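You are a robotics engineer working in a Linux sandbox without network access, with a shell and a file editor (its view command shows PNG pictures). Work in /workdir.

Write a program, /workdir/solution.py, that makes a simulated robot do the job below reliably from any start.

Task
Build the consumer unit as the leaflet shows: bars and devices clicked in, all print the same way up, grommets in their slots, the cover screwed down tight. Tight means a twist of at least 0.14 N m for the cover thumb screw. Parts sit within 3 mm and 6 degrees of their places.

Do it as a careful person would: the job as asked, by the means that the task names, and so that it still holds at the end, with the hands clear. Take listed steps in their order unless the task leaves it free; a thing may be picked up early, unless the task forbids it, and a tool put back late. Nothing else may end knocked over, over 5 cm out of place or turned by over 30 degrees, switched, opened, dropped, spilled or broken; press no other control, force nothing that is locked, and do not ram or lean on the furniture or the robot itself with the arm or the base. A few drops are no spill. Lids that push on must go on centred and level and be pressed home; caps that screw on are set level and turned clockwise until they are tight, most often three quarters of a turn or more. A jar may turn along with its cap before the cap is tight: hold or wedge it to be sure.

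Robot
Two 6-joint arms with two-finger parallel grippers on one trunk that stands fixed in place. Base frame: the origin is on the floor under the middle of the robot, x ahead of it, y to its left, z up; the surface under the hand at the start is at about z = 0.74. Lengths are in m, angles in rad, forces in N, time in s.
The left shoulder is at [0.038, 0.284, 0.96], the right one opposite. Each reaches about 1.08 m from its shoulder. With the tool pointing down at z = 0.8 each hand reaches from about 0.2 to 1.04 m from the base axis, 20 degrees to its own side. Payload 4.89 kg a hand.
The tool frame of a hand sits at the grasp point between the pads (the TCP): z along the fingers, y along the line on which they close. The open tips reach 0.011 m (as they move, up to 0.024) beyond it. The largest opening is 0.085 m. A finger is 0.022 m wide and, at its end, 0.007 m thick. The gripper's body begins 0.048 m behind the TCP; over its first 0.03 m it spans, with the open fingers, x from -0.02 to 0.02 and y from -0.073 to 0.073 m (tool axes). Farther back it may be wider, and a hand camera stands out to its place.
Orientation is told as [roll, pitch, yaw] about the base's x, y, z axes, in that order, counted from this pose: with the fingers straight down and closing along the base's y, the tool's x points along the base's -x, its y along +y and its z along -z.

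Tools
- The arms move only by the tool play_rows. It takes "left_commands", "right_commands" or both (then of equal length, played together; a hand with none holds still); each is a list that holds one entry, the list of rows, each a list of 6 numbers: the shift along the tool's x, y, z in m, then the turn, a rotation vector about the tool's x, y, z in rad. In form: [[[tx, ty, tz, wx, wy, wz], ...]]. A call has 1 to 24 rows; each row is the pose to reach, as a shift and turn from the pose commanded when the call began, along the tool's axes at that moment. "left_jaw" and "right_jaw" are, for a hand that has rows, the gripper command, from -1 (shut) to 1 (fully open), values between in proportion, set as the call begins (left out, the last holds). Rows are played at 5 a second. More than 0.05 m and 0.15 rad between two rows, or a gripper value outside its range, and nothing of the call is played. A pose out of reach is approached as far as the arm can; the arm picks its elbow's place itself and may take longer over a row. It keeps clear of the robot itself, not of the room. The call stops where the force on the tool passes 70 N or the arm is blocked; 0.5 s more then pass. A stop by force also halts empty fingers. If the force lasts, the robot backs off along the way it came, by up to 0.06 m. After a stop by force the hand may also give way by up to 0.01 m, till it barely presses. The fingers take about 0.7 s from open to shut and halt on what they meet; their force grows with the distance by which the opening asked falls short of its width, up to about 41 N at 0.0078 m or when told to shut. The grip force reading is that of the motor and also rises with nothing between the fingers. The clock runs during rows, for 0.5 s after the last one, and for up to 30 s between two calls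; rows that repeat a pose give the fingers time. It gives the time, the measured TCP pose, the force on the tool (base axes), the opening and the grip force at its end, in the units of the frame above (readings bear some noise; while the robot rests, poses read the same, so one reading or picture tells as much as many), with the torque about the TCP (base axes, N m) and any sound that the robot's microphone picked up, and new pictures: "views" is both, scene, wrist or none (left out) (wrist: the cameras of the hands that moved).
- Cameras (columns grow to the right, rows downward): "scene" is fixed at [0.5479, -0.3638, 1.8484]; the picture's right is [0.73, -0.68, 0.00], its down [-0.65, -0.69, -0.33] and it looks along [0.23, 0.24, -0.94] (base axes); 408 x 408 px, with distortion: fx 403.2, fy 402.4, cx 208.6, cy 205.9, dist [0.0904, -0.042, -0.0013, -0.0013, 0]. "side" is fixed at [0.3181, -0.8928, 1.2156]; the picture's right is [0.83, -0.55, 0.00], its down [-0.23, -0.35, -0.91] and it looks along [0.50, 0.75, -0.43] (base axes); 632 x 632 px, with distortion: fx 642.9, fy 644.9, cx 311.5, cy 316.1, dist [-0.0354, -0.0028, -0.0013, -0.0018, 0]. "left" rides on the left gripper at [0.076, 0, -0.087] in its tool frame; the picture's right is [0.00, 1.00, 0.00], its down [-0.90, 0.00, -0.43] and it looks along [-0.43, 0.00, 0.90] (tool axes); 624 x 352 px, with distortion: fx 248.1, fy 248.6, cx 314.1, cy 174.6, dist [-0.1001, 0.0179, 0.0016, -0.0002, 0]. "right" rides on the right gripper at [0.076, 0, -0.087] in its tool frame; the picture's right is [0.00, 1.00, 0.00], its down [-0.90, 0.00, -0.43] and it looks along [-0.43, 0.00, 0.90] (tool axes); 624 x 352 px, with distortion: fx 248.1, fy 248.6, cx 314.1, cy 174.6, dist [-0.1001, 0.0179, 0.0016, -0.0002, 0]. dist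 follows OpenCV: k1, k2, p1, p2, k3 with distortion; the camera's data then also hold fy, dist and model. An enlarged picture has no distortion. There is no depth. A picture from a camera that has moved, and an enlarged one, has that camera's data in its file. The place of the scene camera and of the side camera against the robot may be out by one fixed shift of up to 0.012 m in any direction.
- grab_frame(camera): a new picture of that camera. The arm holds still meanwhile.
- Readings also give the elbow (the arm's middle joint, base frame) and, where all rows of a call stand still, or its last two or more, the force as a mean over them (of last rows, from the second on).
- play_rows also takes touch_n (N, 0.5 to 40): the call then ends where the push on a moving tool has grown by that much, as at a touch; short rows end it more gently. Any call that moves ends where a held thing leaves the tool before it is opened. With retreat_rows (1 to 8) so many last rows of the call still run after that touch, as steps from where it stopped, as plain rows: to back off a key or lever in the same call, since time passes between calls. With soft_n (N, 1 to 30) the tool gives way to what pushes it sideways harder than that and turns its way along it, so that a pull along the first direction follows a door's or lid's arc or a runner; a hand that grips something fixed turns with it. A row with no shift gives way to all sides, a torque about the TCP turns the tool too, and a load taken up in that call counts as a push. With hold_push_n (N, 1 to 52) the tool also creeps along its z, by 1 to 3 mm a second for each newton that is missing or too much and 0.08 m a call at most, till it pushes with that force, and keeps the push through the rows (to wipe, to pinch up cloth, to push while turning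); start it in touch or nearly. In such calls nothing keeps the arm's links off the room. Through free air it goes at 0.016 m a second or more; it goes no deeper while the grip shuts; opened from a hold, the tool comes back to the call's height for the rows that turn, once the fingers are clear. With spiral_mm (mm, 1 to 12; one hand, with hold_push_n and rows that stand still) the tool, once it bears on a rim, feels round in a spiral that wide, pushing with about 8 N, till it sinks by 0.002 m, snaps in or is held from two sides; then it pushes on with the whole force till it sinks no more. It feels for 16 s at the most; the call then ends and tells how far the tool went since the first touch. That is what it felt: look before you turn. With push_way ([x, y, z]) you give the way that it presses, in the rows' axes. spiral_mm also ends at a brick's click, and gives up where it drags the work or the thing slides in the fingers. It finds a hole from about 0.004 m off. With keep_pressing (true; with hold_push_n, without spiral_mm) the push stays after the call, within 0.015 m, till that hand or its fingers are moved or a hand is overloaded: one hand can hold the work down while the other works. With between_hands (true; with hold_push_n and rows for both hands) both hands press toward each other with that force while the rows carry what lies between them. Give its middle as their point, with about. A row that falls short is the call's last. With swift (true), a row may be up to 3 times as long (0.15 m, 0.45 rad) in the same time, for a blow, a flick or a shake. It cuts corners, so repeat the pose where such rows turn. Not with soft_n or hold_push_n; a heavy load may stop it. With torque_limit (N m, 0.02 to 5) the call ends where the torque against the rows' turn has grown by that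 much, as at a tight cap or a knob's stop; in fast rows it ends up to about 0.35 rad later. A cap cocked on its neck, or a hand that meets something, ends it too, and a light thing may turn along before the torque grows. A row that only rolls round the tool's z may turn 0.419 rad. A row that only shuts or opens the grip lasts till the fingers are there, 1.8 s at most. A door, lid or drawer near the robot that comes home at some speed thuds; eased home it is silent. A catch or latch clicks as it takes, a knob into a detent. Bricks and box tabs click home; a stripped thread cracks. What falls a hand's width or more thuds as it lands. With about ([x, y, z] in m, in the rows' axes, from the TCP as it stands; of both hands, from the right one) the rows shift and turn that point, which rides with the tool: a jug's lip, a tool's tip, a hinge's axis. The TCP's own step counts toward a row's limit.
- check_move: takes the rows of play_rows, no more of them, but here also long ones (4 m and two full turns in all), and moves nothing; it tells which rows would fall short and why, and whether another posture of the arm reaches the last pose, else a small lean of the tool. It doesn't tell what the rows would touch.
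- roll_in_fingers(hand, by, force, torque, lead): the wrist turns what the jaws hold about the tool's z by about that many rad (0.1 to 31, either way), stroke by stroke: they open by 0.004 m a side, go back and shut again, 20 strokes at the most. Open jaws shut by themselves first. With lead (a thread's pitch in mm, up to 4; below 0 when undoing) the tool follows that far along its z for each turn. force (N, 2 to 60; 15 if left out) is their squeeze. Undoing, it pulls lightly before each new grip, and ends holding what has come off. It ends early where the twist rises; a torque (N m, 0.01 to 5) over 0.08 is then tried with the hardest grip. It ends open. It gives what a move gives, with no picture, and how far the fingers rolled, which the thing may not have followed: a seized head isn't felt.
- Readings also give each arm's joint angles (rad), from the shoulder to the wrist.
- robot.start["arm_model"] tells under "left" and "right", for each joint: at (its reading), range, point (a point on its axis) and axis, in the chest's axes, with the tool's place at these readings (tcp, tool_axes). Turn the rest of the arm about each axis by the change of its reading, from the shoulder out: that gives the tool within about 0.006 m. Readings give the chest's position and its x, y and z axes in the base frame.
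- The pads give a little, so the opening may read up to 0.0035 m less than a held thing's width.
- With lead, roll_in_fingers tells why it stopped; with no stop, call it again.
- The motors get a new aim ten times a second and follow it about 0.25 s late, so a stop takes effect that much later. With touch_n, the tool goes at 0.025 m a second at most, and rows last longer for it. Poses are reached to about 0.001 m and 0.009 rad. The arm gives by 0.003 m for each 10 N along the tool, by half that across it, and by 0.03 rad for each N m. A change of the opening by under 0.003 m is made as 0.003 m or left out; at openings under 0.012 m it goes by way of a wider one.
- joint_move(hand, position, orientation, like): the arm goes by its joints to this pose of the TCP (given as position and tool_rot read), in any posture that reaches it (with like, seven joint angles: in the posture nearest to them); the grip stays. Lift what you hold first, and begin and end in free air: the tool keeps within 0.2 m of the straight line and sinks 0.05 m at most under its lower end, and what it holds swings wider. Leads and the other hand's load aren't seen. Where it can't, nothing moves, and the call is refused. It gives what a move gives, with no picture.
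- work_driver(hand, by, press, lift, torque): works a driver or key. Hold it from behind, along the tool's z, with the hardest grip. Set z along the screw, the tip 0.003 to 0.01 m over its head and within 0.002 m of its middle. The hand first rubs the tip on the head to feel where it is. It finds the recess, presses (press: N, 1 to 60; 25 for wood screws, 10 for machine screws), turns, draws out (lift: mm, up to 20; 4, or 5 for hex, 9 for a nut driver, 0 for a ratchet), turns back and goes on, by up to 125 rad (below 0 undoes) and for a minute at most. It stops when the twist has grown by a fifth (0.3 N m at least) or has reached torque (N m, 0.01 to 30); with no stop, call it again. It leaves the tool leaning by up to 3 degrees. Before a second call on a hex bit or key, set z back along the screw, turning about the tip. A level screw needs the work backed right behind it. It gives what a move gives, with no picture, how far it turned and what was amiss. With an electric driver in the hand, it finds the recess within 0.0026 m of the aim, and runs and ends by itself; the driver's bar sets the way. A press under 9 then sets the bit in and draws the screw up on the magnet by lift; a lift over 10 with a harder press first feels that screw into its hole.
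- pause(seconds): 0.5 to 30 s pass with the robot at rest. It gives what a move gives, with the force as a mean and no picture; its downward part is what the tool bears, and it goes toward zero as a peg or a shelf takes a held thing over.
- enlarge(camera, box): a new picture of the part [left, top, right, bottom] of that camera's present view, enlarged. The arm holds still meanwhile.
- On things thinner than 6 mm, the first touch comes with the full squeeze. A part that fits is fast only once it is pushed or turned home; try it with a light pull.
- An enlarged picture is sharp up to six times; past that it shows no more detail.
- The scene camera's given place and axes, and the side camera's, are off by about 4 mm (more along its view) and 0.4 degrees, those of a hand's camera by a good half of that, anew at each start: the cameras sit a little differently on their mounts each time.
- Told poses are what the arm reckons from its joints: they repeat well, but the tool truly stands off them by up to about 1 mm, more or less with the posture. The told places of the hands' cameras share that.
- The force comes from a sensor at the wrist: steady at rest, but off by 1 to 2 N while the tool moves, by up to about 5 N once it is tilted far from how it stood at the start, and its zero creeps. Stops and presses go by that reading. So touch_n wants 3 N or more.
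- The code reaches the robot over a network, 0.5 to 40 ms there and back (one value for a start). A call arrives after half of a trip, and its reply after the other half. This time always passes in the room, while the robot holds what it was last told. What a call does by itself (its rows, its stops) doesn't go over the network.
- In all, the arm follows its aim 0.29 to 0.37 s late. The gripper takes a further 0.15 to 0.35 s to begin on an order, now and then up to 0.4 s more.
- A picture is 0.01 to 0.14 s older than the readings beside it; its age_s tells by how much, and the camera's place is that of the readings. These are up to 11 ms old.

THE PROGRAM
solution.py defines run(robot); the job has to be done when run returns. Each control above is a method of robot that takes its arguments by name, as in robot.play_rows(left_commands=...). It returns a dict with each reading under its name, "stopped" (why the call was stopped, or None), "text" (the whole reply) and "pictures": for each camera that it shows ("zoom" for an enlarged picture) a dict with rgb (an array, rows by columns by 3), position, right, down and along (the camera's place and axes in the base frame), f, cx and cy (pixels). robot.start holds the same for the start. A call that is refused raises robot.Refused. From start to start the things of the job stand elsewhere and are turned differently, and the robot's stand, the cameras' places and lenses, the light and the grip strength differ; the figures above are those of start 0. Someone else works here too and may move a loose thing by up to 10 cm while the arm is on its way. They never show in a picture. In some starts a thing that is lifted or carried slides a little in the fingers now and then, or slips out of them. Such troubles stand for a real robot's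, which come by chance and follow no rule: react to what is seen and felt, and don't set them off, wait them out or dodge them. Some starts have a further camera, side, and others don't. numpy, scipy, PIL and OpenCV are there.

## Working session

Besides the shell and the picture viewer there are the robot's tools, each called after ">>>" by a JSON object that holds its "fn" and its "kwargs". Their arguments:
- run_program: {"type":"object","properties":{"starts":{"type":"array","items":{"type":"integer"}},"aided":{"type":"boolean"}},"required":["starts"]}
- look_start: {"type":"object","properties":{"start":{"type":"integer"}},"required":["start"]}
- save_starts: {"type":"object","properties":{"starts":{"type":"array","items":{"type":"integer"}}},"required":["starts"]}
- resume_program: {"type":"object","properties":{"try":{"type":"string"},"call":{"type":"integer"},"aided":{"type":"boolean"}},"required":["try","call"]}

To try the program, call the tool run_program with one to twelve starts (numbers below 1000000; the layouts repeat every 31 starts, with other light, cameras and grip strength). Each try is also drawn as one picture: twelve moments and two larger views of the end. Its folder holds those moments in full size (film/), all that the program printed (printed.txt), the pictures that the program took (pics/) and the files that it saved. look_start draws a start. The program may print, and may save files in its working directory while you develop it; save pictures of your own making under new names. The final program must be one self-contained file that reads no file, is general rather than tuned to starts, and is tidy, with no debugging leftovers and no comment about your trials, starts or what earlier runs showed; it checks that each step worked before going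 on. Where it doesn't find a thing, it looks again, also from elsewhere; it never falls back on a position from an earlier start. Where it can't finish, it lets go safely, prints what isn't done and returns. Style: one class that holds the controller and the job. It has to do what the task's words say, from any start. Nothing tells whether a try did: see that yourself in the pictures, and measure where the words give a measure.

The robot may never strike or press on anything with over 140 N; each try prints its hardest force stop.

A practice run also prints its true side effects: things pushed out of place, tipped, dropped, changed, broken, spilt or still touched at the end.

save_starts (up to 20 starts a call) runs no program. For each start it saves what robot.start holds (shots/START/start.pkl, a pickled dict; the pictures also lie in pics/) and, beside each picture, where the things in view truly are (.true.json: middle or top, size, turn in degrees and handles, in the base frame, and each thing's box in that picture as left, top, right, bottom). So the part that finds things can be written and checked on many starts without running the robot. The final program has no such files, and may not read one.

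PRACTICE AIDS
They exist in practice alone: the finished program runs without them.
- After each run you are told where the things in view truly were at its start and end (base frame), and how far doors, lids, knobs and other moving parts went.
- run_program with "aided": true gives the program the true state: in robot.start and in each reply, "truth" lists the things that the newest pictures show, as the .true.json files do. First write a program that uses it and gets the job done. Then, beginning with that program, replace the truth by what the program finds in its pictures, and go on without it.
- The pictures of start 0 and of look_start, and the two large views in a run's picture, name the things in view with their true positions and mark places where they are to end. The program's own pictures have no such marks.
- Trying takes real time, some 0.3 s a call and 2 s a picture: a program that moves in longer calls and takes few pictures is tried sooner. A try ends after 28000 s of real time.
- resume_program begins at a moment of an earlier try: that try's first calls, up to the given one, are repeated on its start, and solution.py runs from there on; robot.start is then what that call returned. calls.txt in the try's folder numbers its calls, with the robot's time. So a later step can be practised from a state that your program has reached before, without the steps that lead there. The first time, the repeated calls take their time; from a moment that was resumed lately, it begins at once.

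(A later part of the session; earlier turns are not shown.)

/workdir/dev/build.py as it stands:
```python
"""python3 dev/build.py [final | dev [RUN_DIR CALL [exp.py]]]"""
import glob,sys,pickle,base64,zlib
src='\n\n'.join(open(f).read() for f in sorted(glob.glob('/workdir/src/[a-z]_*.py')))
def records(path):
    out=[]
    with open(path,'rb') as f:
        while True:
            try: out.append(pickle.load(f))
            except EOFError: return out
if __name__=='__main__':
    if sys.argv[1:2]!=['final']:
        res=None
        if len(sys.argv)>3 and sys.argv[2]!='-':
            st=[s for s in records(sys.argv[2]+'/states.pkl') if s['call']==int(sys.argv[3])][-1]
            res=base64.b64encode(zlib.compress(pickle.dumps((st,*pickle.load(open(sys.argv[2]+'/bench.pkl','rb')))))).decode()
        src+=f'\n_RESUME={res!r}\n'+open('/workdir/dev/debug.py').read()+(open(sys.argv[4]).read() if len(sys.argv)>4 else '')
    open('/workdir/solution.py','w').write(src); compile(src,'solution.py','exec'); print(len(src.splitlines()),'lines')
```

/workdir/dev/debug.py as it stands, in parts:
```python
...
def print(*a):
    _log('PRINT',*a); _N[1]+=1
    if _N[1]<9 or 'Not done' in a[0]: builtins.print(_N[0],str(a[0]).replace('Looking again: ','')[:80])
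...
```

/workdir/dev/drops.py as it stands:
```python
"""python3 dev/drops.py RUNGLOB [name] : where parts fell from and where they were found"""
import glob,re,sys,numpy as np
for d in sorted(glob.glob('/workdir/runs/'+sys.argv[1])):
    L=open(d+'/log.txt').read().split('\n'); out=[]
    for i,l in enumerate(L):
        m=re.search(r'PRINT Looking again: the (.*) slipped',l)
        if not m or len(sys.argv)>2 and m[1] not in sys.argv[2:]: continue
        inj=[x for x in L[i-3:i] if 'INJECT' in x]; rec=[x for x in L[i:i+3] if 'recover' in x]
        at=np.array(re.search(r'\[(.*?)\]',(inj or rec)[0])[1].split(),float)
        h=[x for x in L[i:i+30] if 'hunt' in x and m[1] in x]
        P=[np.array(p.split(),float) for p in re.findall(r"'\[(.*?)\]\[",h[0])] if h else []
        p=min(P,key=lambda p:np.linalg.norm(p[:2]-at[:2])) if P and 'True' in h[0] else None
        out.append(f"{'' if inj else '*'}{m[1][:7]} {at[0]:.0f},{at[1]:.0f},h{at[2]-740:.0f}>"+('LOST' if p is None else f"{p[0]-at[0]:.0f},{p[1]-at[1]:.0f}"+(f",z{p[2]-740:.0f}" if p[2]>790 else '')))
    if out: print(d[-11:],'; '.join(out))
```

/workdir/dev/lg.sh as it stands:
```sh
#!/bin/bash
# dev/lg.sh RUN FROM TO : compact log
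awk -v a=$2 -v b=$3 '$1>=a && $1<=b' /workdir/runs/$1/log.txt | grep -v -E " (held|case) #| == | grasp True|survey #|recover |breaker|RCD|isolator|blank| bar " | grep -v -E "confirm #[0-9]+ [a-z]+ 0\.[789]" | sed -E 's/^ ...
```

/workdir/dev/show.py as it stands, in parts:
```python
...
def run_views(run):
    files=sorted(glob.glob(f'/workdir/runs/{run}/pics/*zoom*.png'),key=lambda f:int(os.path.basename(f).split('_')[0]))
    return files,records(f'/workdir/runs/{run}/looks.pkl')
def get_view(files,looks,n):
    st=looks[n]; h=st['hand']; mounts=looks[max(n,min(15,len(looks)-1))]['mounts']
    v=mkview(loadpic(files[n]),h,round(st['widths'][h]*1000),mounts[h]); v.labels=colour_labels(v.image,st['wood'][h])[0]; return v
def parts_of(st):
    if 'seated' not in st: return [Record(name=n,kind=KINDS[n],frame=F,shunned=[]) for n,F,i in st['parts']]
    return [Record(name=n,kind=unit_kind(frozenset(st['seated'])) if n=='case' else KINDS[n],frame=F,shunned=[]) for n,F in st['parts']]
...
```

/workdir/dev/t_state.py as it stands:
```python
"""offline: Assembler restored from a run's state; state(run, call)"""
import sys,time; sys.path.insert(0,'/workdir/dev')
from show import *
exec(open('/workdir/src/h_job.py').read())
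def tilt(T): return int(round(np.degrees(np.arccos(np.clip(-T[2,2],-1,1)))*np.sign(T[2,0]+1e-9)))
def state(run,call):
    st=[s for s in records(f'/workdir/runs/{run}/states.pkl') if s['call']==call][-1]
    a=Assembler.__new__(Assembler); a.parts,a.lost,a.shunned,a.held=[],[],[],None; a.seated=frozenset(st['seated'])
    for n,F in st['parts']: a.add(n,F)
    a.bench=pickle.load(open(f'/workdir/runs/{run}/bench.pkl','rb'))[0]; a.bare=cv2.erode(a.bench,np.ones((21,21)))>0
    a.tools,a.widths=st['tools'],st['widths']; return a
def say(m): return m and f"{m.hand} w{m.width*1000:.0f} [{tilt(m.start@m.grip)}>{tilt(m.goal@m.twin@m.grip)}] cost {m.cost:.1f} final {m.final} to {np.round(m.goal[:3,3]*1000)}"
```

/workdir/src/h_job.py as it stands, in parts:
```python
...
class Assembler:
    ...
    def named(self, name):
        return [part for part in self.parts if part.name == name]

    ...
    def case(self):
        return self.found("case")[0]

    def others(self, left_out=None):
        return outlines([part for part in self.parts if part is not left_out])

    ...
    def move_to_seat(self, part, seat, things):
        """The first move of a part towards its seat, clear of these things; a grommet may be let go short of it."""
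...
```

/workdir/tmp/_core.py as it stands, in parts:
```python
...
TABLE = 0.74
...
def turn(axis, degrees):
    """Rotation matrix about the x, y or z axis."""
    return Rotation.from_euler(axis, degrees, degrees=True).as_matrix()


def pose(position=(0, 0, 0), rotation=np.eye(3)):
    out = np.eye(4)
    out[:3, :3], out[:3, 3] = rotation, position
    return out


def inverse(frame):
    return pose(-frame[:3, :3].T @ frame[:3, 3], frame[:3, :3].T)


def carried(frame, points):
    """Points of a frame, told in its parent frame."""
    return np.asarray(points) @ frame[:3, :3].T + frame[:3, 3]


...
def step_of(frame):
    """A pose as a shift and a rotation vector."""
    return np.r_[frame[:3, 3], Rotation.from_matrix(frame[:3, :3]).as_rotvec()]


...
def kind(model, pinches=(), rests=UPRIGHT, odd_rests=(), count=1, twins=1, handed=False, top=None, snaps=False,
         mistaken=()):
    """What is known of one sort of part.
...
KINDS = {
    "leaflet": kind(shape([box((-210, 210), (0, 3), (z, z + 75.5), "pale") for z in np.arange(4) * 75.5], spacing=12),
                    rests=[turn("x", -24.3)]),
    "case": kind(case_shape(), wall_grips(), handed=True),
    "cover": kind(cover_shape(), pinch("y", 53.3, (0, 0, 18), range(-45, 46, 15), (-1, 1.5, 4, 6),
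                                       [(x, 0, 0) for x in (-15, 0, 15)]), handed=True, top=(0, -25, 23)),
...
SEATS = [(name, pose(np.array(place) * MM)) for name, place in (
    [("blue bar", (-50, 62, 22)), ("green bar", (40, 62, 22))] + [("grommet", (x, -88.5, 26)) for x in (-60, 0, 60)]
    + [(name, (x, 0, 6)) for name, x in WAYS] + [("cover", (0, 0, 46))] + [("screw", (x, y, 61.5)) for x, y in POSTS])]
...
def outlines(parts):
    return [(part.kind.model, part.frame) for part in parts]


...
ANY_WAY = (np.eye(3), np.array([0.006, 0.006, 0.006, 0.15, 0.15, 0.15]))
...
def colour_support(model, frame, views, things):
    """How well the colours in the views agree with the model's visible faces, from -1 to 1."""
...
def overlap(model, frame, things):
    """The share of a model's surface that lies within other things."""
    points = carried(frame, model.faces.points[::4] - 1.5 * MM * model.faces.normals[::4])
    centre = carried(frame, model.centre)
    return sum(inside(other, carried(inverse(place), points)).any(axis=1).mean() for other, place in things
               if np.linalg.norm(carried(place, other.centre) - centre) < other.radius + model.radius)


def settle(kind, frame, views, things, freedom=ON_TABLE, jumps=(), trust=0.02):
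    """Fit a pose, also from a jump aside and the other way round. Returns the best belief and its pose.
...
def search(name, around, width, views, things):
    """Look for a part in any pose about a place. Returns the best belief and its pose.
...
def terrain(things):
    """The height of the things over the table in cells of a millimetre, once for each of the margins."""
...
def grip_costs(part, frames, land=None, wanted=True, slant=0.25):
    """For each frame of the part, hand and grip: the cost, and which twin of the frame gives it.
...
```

View /workdir/tmp/v.png

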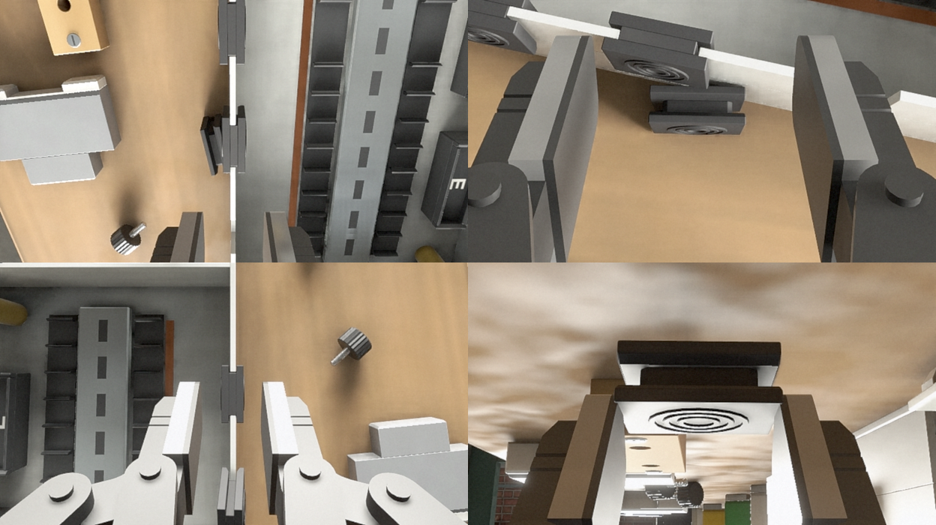

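```bash
cd /workdir && python3 dev/drops.py '022*' | cut -c11-400; echo --- 103; dev/lg.sh 022_start103 690 1100 110 | grep -E "move|PRINT|INJECT|draw_out" | head -24;  echo --- 101; dev/lg.sh 022_start101 158 470 130 | grep -v confirm | head -30
```

```text
1 grommet 678,473,h48>13,-18; grommet 773,300,h56>4,-16; grommet 765,178,h83>42,-7
3 grommet 666,140,h46>71,8; grommet 730,173,h57>6,-6; grommet 720,188,h46>5,-28; grommet 736,6,h83>3,-22; cover 811,14,h96>291,39; screw 844,240,h26>-17,-14; screw 821,259,h27>-23,-17; screw 822,-235,h79>14,72; screw 682,207,h41>-64,-9; screw 680,225,h24>-28,-36; screw 848,-66,h98>-31,-22
3 grommet 746,96,h82>-18,-14; grommet 756,52,h93>0,2; grommet 642,-12,h29>0,-0; *grommet 672,-354,h31>-0,-0; grommet 758,-68,h92>-0,0; cover 769,215,h82>-4,-22; screw 820,205,h30>29,-20; screw 779,183,h28>8,-43; screw 722,295,h23>-2,-5; *screw 793,192,h29>-7,-26; *screw 845,269,h25>49,-117; screw 867,-139,h92>22,16,z69; screw 813,-141,h96>-44,-37; screw 893,-120,h97>93,-141
4 grommet 746,159,h82>3,-22; grommet 736,403,h28>2,1; grommet 762,98,h82>1,-27,z65; grommet 698,128,h57>2,-24; cover 890,380,h36>-3,1; screw 796,404,h26>-14,-44; screw 737,416,h25>24,0; *screw 778,176,h85>92,32; screw 668,239,h39>114,-34; screw 748,172,h96>-183,-46
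6 grommet 702,378,h28>6,-11; grommet 762,184,h87>6,21; grommet 734,261,h80>-10,-11; grommet 718,338,h36>10,24; cover 816,247,h90>-3,-13; *screw 786,482,h27>-9,-38; screw 764,289,h98>-31,-42,z67; screw 851,326,h75>-71,5; screw 920,185,h79>14,-41; screw 878,62,h90>39,-144; screw 781,-28,h94>9,40
7 grommet 716,156,h75>15,-8; grommet 779,114,h88>8,-29; grommet 663,-317,h38>LOST
8 grommet 760,143,h92>1,4; grommet 761,142,h93>-61,-46; grommet 655,95,h29>-2,-1; *grommet 662,96,h34>-3,31; grommet 704,329,h29>2,2; cover 806,192,h116>0,-1; screw 760,381,h50>50,-19; screw 724,250,h85>86,111; screw 820,480,h26>15,-44; screw 882,87,h98>-0,-0,z62
9 grommet 774,307,h58>8,-14; grommet 761,496,h28>-15,-39; grommet 800,209,h82>2,-72; grommet 789,255,h82>3,-13; cover 899,514,h83>2,-10
--- 103
716 PRINT the cover is not found.
756 PRINT the case is not found.
797 draw_out cover at [863.3 -49.0 727.3]
804 PRINT there was no way to take the cover.
836 draw_out cover at [1096.0 95.8 751.5]
842 PRINT there was no way to take the cover.
883 PRINT the cover is not found.
924 draw_out cover at [1099.3 94.3 751.5]
929 PRINT there was no way to take the cover.
969 PRINT the case is not found.
1008 draw_out cover at [1096.6 96.1 751.5]
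1014 PRINT there was no way to take the cover.
1054 draw_out cover at [1325.8 -73.5 853.1]
1054 PRINT the finger tips cannot reach the part.
1093 PRINT the case is not found.
--- 101
158 PRINT the grommet slipped in the fingers.
200 search grommet 0.04 0.77 [806.8 171.0 750.1][2.6 95.0 -141.6] 7 s
200 hunt #67..71 grommet last [763.1 150.6 822.1] True 23 s ['[691.1 455.0 740.0][-0.0 0.0 -62.5]', '[806.8 171.0 750.1][2.6 95.0 
200 draw_out grommet at [807.7 158.1 755.5]
206  3 off [-0.6 -2.2 0.8] F [0.7, -0.7, 0.9]
207 to [820.2 179.8 755.5]
207 PRINT there was no way to take the grommet.
247 search grommet 0.04 0.81 [810.3 185.1 751.4][4.1 125.1 -125.7] 7 s
247 hunt #85..89 grommet last [819.7 178.8 755.5] True 25 s ['[691.0 455.2 740.0][-0.0 0.0 -62.1]', '[810.3 185.1 751.4][4.1 125.1
247 draw_out grommet at [810.3 171.1 751.5]
253  3 off [-3.8 -12.3 0.3] F [0.1, 0.7, 0.3]
254 to [816.8 195.3 751.5]
254 PRINT there was no way to take the grommet.
294 search grommet 0.04 0.78 [815.5 195.4 751.8][90.4 -9.5 5.6] 7 s
294 hunt #103..107 grommet last [816.1 200.7 751.5] True 26 s ['[690.9 455.1 740.0][-0.0 0.0 -62.0]', '[815.5 195.4 751.8][90.4 -9
294 draw_out grommet at [814.9 181.4 751.6]
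299  2 off [0.4 -0.1 19.8] F [0.0, 0.2, 1.6]
301 push 3  [20.3 76.2 -2.8] F [0.1, -4.7, 2.6] w 0.0
302 to [835.6 258.7 751.6]
302 PRINT there was no way to take the grommet.
343 search grommet 0.04 0.46 [932.0 206.7 773.0][36.2 -101.7 102.0] 7 s
343 search grommet 0.08 0.48 [931.3 205.6 775.1][28.5 -96.2 101.2] 6 s
343 search grommet 0.14 0.38 [935.0 206.6 767.7][24.5 -88.9 107.5] 6 s
343 hunt #121..125 grommet last [835.6 258.7 751.6] False 41 s ['[691.1 454.9 740.0][-0.0 0.0 -62.0]']
343 move grommet left w 12 tilt 15 > 15 cost 3.6 final from [691.1 454.9 740.0] tip [0.8 0.0 18.9]
360  2 off [0.1 0.1 24.4] F [0.0, 1.6, 1.4]
365  2 off [-0.1 0.1 1.6] F [0.1, 0.5, 1.2]
366 push 8  [0.1 0.0 0.0] F [-1.5, 0.9, 7.3] w 0.0125
370 misfit [-0.0 -0.0 -0.9][0.7 0.6 0.3] snapped False
370 PRINT the grommet is not found.
```

```bash
cd /workdir && cat > tmp/x3.py <<'E'
import sys; sys.path.insert(0,'/workdir/dev')
from t_state import *
import re
for s in (101,97,94,103):
  run=f'022_start{s}'
  calls=[int(l.split()[0]) for l in open(f'/workdir/runs/{run}/log.txt') if 'draw_out grommet' in l][:3]
  for call in calls:
    a=state(run,call); i=min({2,3,4}-a.seated)
    for p in a.named('grommet'):
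        loc=inverse(a.case.frame)@p.frame; c=carried(loc,p.kind.model.centre)
        if np.abs(c[:2]).max()>0.16: continue
        land=terrain(a.others(p)); askew=np.abs(p.frame[2,:3]).max()<.99; (st,),_=grip_costs(p,[p.frame],land,slant=.85 if askew else .25); (s2,),_=grip_costs(p,[p.frame],slant=.85 if askew else .25)
        print(s,call,'in case',np.round(c*1000),'up',p.frame[2,:3].round(2),'y axis',loc[:3,1].round(2),'grips',np.isfinite(st).sum(),np.isfinite(s2).sum(),say(a.move_to_seat(p,SEATS[i][1],a.others(p))))
E
python3 tmp/x3.py; dev/lg.sh 022_start97 89 345 125 | grep -v confirm | head -24; grep -n "force" runs/022_start97/log.txt | cut -c1-200
```

```text
101 200 in case [-78. -42.  15.] up [-0.12 -0.92  0.38] y axis [ 0.37  0.15 -0.92] grips 0 446 None
101 247 in case [-90. -41.  12.] up [-0.07 -1.    0.  ] y axis [ 0.    0.07 -1.  ] grips 0 368 None
101 294 in case [-93. -41.  12.] up [ 0.17  0.99 -0.02] y axis [ 0.01 -0.17  0.99] grips 0 372 None
97 131 in case [ -1. 139.  14.] up [-0. -0.  1.] y axis [-0. -1.  0.] grips 242 306 right w32 [-15>-15] cost 11.4 final True to [949. -64. 779.]
97 131 in case [90. 56. 11.] up [-0.03 -1.    0.01] y axis [ 0.   -0.03 -1.  ] grips 0 386 None
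97 516 in case [-35.  72.  36.] up [-0.07  0.62 -0.78] y axis [-0.01  0.78  0.62] grips 16 466 None
97 564 in case [-56.  71.  44.] up [ 0.65 -0.52 -0.55] y axis [-0.15 -0.84 -0.52] grips 0 435 None
94 231 in case [ -92. -103.   16.] up [ 1.  0. -0.] y axis [-0.14 -0.99  0.  ] grips 0 75 None
94 314 in case [ -87. -147.   16.] up [-1.  0.  0.] y axis [-0.19 -0.98  0.  ] grips 0 81 None
103 430 in case [  23. -115.   16.] up [-1.  0.  0.] y axis [-0.46  0.89  0.  ] grips 0 81 None
89 PRINT the grommet slipped in the fingers.
131 search grommet 0.04 0.79 [786.6 84.7 751.2][-15.5 117.3 -117.4] 7 s
131 hunt #46..50 grommet last [799.0 94.0 828.1] True 23 s ['[717.1 -27.5 740.0][-0.0 0.0 -84.8]', '[668.9 10.7 740.0][-0.0 0
131 draw_out grommet at [790.6 71.3 751.3]
135  2 off [0.5 -0.4 20.0] F [-0.6, 0.4, 1.4]
136 push 3  [-74.4 -19.6 -1.1] F [11.2, 1.3, 3.1] w 0.0
137 to [713.4 50.6 751.3]
137 PRINT there was no way to take the grommet.
176 search grommet 0.04 0.39 [563.0 -83.1 742.5][-83.2 27.5 26.3] 6 s
176 search grommet 0.08 0.4 [563.2 -83.3 742.8][-33.8 -106.8 -107.1] 9 s
176 search grommet 0.14 0.39 [565.6 -83.3 746.0][-87.6 21.0 21.3] 16 s
176 hunt #64..68 grommet last [717.1 -27.5 754.0] False 50 s ['[669.5 9.9 740.0][-0.0 0.0 -30.3]']
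176 hunt #68..68 screw last [638.7 254.4 749.9] True 1 s ['[925.1 192.8 749.9][-6.8 89.8 6.8]', '[639.7 253.9 749.9][-12.3 89
185 search grommet 0.04 0.37 [579.0 15.7 738.0][-36.7 -47.4 68.7] 13 s
185 search grommet 0.08 0.36 [564.0 -11.0 744.7][-82.2 29.0 27.1] 7 s
185 search grommet 0.14 0.36 [564.1 -11.2 744.7][-35.7 -103.2 -110.5] 6 s
185 hunt #68..72 grommet last [714.9 49.1 751.3] False 51 s ['[669.5 9.9 740.0][-0.0 0.0 -30.3]']
185 move grommet right w 12 tilt 15 > 15 cost 3.6 final from [669.5 9.9 740.0] tip [-0.3 0.0 15.0]
206  3 off [0.3 -0.1 2.8] F [0.6, 0.0, 0.7]
207 push 8  [0.0 0.0 0.0] F [-0.9, -0.6, 7.2] w 0.0122
211 misfit [-0.1 -0.1 -0.3][0.7 0.2 -0.2] snapped False
211 PRINT the grommet is not found.
251 search grommet 0.04 0.52 [573.9 -70.2 736.9][-22.1 -2.3 97.0] 7 s
251 search grommet 0.08 0.52 [573.8 -64.1 738.3][-2.0 -3.4 89.6] 6 s
255: 898   1987   ! play_rows  stopped in row 15 (right hand): the force on the tool passed its limit at 77 N (the readings are from after the stop); the commanded pose is now the measured on
```

```bash
cd /workdir && awk '$1>=885 && $1<=899' runs/022_start97/log.txt | cut -c1-230; grep -E "^ *(89[3-8])[ :.]" runs/022_start97/calls.txt | cut -c1-200; echo; dev/lg.sh 022_start97 345 700 120 | grep -E "hunt.*grommet|move|PRINT|draw_out" | head -16
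```

```text
 886   1938  confirm #342 screw 0.54 
 894   1956   search grommet 0.04 0.56 [565.1 -4.1 746.7][30.6 -108.9 113.0] 6 s
 894   1956   search grommet 0.08 0.56 [565.0 -4.8 746.5][32.7 -102.8 120.2] 13 s
 894   1956   search grommet 0.14 0.56 [564.8 -4.7 746.3][32.7 -103.1 119.7] 11 s
 894   1956  hunt #356..360 grommet last [734.2 -11.4 783.5] True 43 s ['[565.1 -4.1 746.7][30.6 -108.9 113.0]']
 894   1956  confirm #342 screw 0.54 
 894   1956  hunt #360..360 screw last [638.6 254.7 749.9] True 1 s ['[924.9 193.7 749.9][-5.0 89.9 5.0]', '[639.3 254.9 749.9][-9.5 89.6 9.5]']
 894   1956 survey #342 93 s; missing [] case ['[798.8 -22.2 740.0][0.0 0.0 96.0]']
 894   1956 ==  4 grommet real 2530
 894   1956  draw_out grommet at [565.5 -18.1 747.1]
 898   1987   ! play_rows  stopped in row 15 (right hand): the force on the tool passed its limit at 77 N (the readings are from after the stop); the commanded pose is now the measured on
 898   1987  push 3  [14.4 0.1 -7.7] F [-0.7, 0.0, 0.6] w 0.0
 899   1988   to [645.5 -18.1 747.1]
 899   1988 PRINT Looking again: there was no way to take the grommet.
893 1955.6 s play_rows
894 1955.6 s enlarge
895 1977.7 s play_rows
896 1979.4 s play_rows
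897 1983.2 s play_rows
898 1986.7 s play_rows

386 hunt #141..145 grommet last [714.9 49.1 751.3] False 45 s ['[664.9 -310.4 740.0][-0.0 0.0 -99.6]']
395 hunt #145..149 grommet last [666.8 -307.9 783.5] False 44 s ['[664.9 -310.4 740.0][-0.0 0.0 -99.6]']
395 move grommet right w 12 tilt 15 > 15 cost 2.8 final from [664.9 -310.4 740.0] tip [-1.3 0.0 11.2]
418 PRINT the grommet is not found.
459 hunt #168..172 grommet last [714.9 49.1 751.3] False 54 s []
468 hunt #172..176 grommet last [666.8 -307.9 783.5] False 79 s []
468 PRINT the grommet is not found.
508 hunt #190..194 grommet last [714.9 49.1 751.3] True 53 s ['[738.5 -74.9 786.5][110.5 -100.9 -39.3]']
516 hunt #194..198 grommet last [666.8 -307.9 783.5] True 38 s ['[739.5 -70.7 786.5][110.9 -100.2 -39.1]']
516 draw_out grommet at [730.8 -70.7 775.6]
523 PRINT there was no way to take the grommet.
564 hunt #212..216 grommet last [767.0 -1.7 775.6] True 51 s ['[738.2 -102.4 791.2][-100.8 -72.8 -18.2]']
564 draw_out grommet at [734.2 -91.4 783.5]
570 PRINT there was no way to take the grommet.
610 hunt #230..234 grommet last [734.2 -11.4 783.5] False 31 s []
610 PRINT the grommet is not found.
```

```bash
cd /workdir && python3 - <<'E'
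import sys; sys.path.insert(0,'/workdir/dev')
from show import *
ims=[]
for run,ns in (('022_start97',(68,69)),('022_start101',(121,123))):
    files,looks=run_views(run)
    for n in ns: ims.append(np.array(Image.open(files[n]).convert('RGB'))[:350,:624])
Image.fromarray(np.vstack([np.hstack(ims[:2]),np.hstack(ims[2:])])).save('/workdir/tmp/v.png')
E
```

```text
(no output)
```

View /workdir/tmp/v.png

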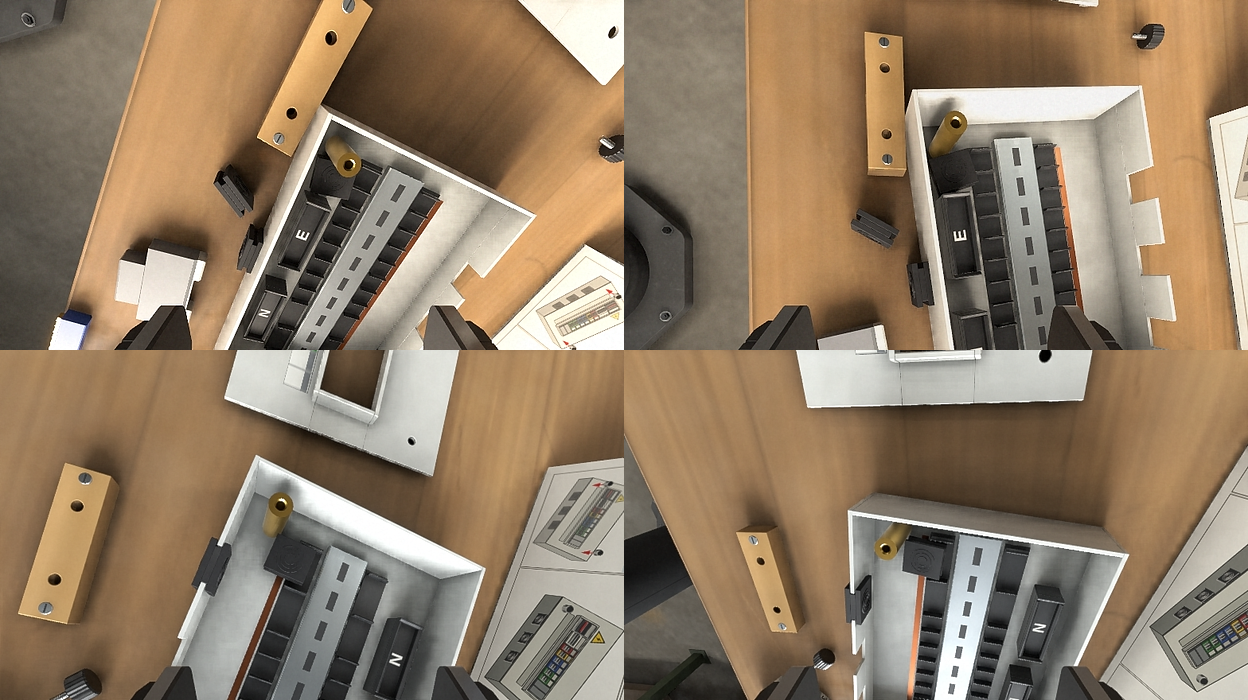

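```bash
cd /workdir && cat > tmp/x5.py <<'E'
import sys,time; sys.path.insert(0,'/workdir/dev')
from show import *
for run,n0,around,true in (('022_start101',121,(.8356,.2587),(.839,.251,.752)),('022_start97',68,(.7149,.0491),(.734,.062,.751))):
    files,looks=run_views(run); views=[get_view(files,looks,n) for n in range(n0,n0+4)]
    P=parts_of(looks[n0]); oth=outlines(P); case=[p for p in P if p.name=='case'][0]
    s,F=settle(case.kind,case.frame,views,outlines([p for p in P if p is not case])); print(run,'case',round(s,2),np.round(step_of(inverse(case.frame)@F)*1000))
    k=KINDS['grommet']; best=[]
    for yaw in range(0,180,15):
        R=turn('z',yaw)@turn('x',90); best.append(settle(k,pose(np.array(true)-R@k.model.centre,R),views,oth,ANY_WAY))
    s,F=max(best,key=score_of); print(' true',round(s,2),'overlap',overlap(k.model,F,oth),np.round(carried(F,k.model.centre)*1000),'col',colour_support(k.model,F,views,oth))
    for r in range(2):
        s,G=search('grommet',np.array([*around,TABLE+.02]),0.04,views,oth); print(' search',round(s,2),np.round(carried(G,k.model.centre)*1000))
E
python3 tmp/x5.py
```

```text
022_start101 case 0.81 [ 0. -0. -0.  0. -0. -1.]
 true 0.35 overlap 0.3333333333333333 [838. 257. 745.] col 0.6551420597313342
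 search 0.35 [935. 187. 772.]
 search 0.75 [824. 235. 751.]
022_start97 case 0.81 [-1. -0. -0.  0. -0. -1.]
 true 0.79 overlap 0.0 [731.  55. 750.] col 0.9468037361586721
 search 0.36 [565.  12. 746.]
 search 0.37 [570.  15. 749.]
```

```bash
cd /workdir && ls && wc -l src/*.py
```

```text
dev
pics
runs
shots
show_true.py
solution.py
src
start0
tmp
   205 src/a_geometry.py
   166 src/b_parts.py
    85 src/c_arm.py
   153 src/d_vision.py
   219 src/e_finding.py
   116 src/f_search.py
   278 src/g_planning.py
   660 src/h_job.py
  1882 total
```

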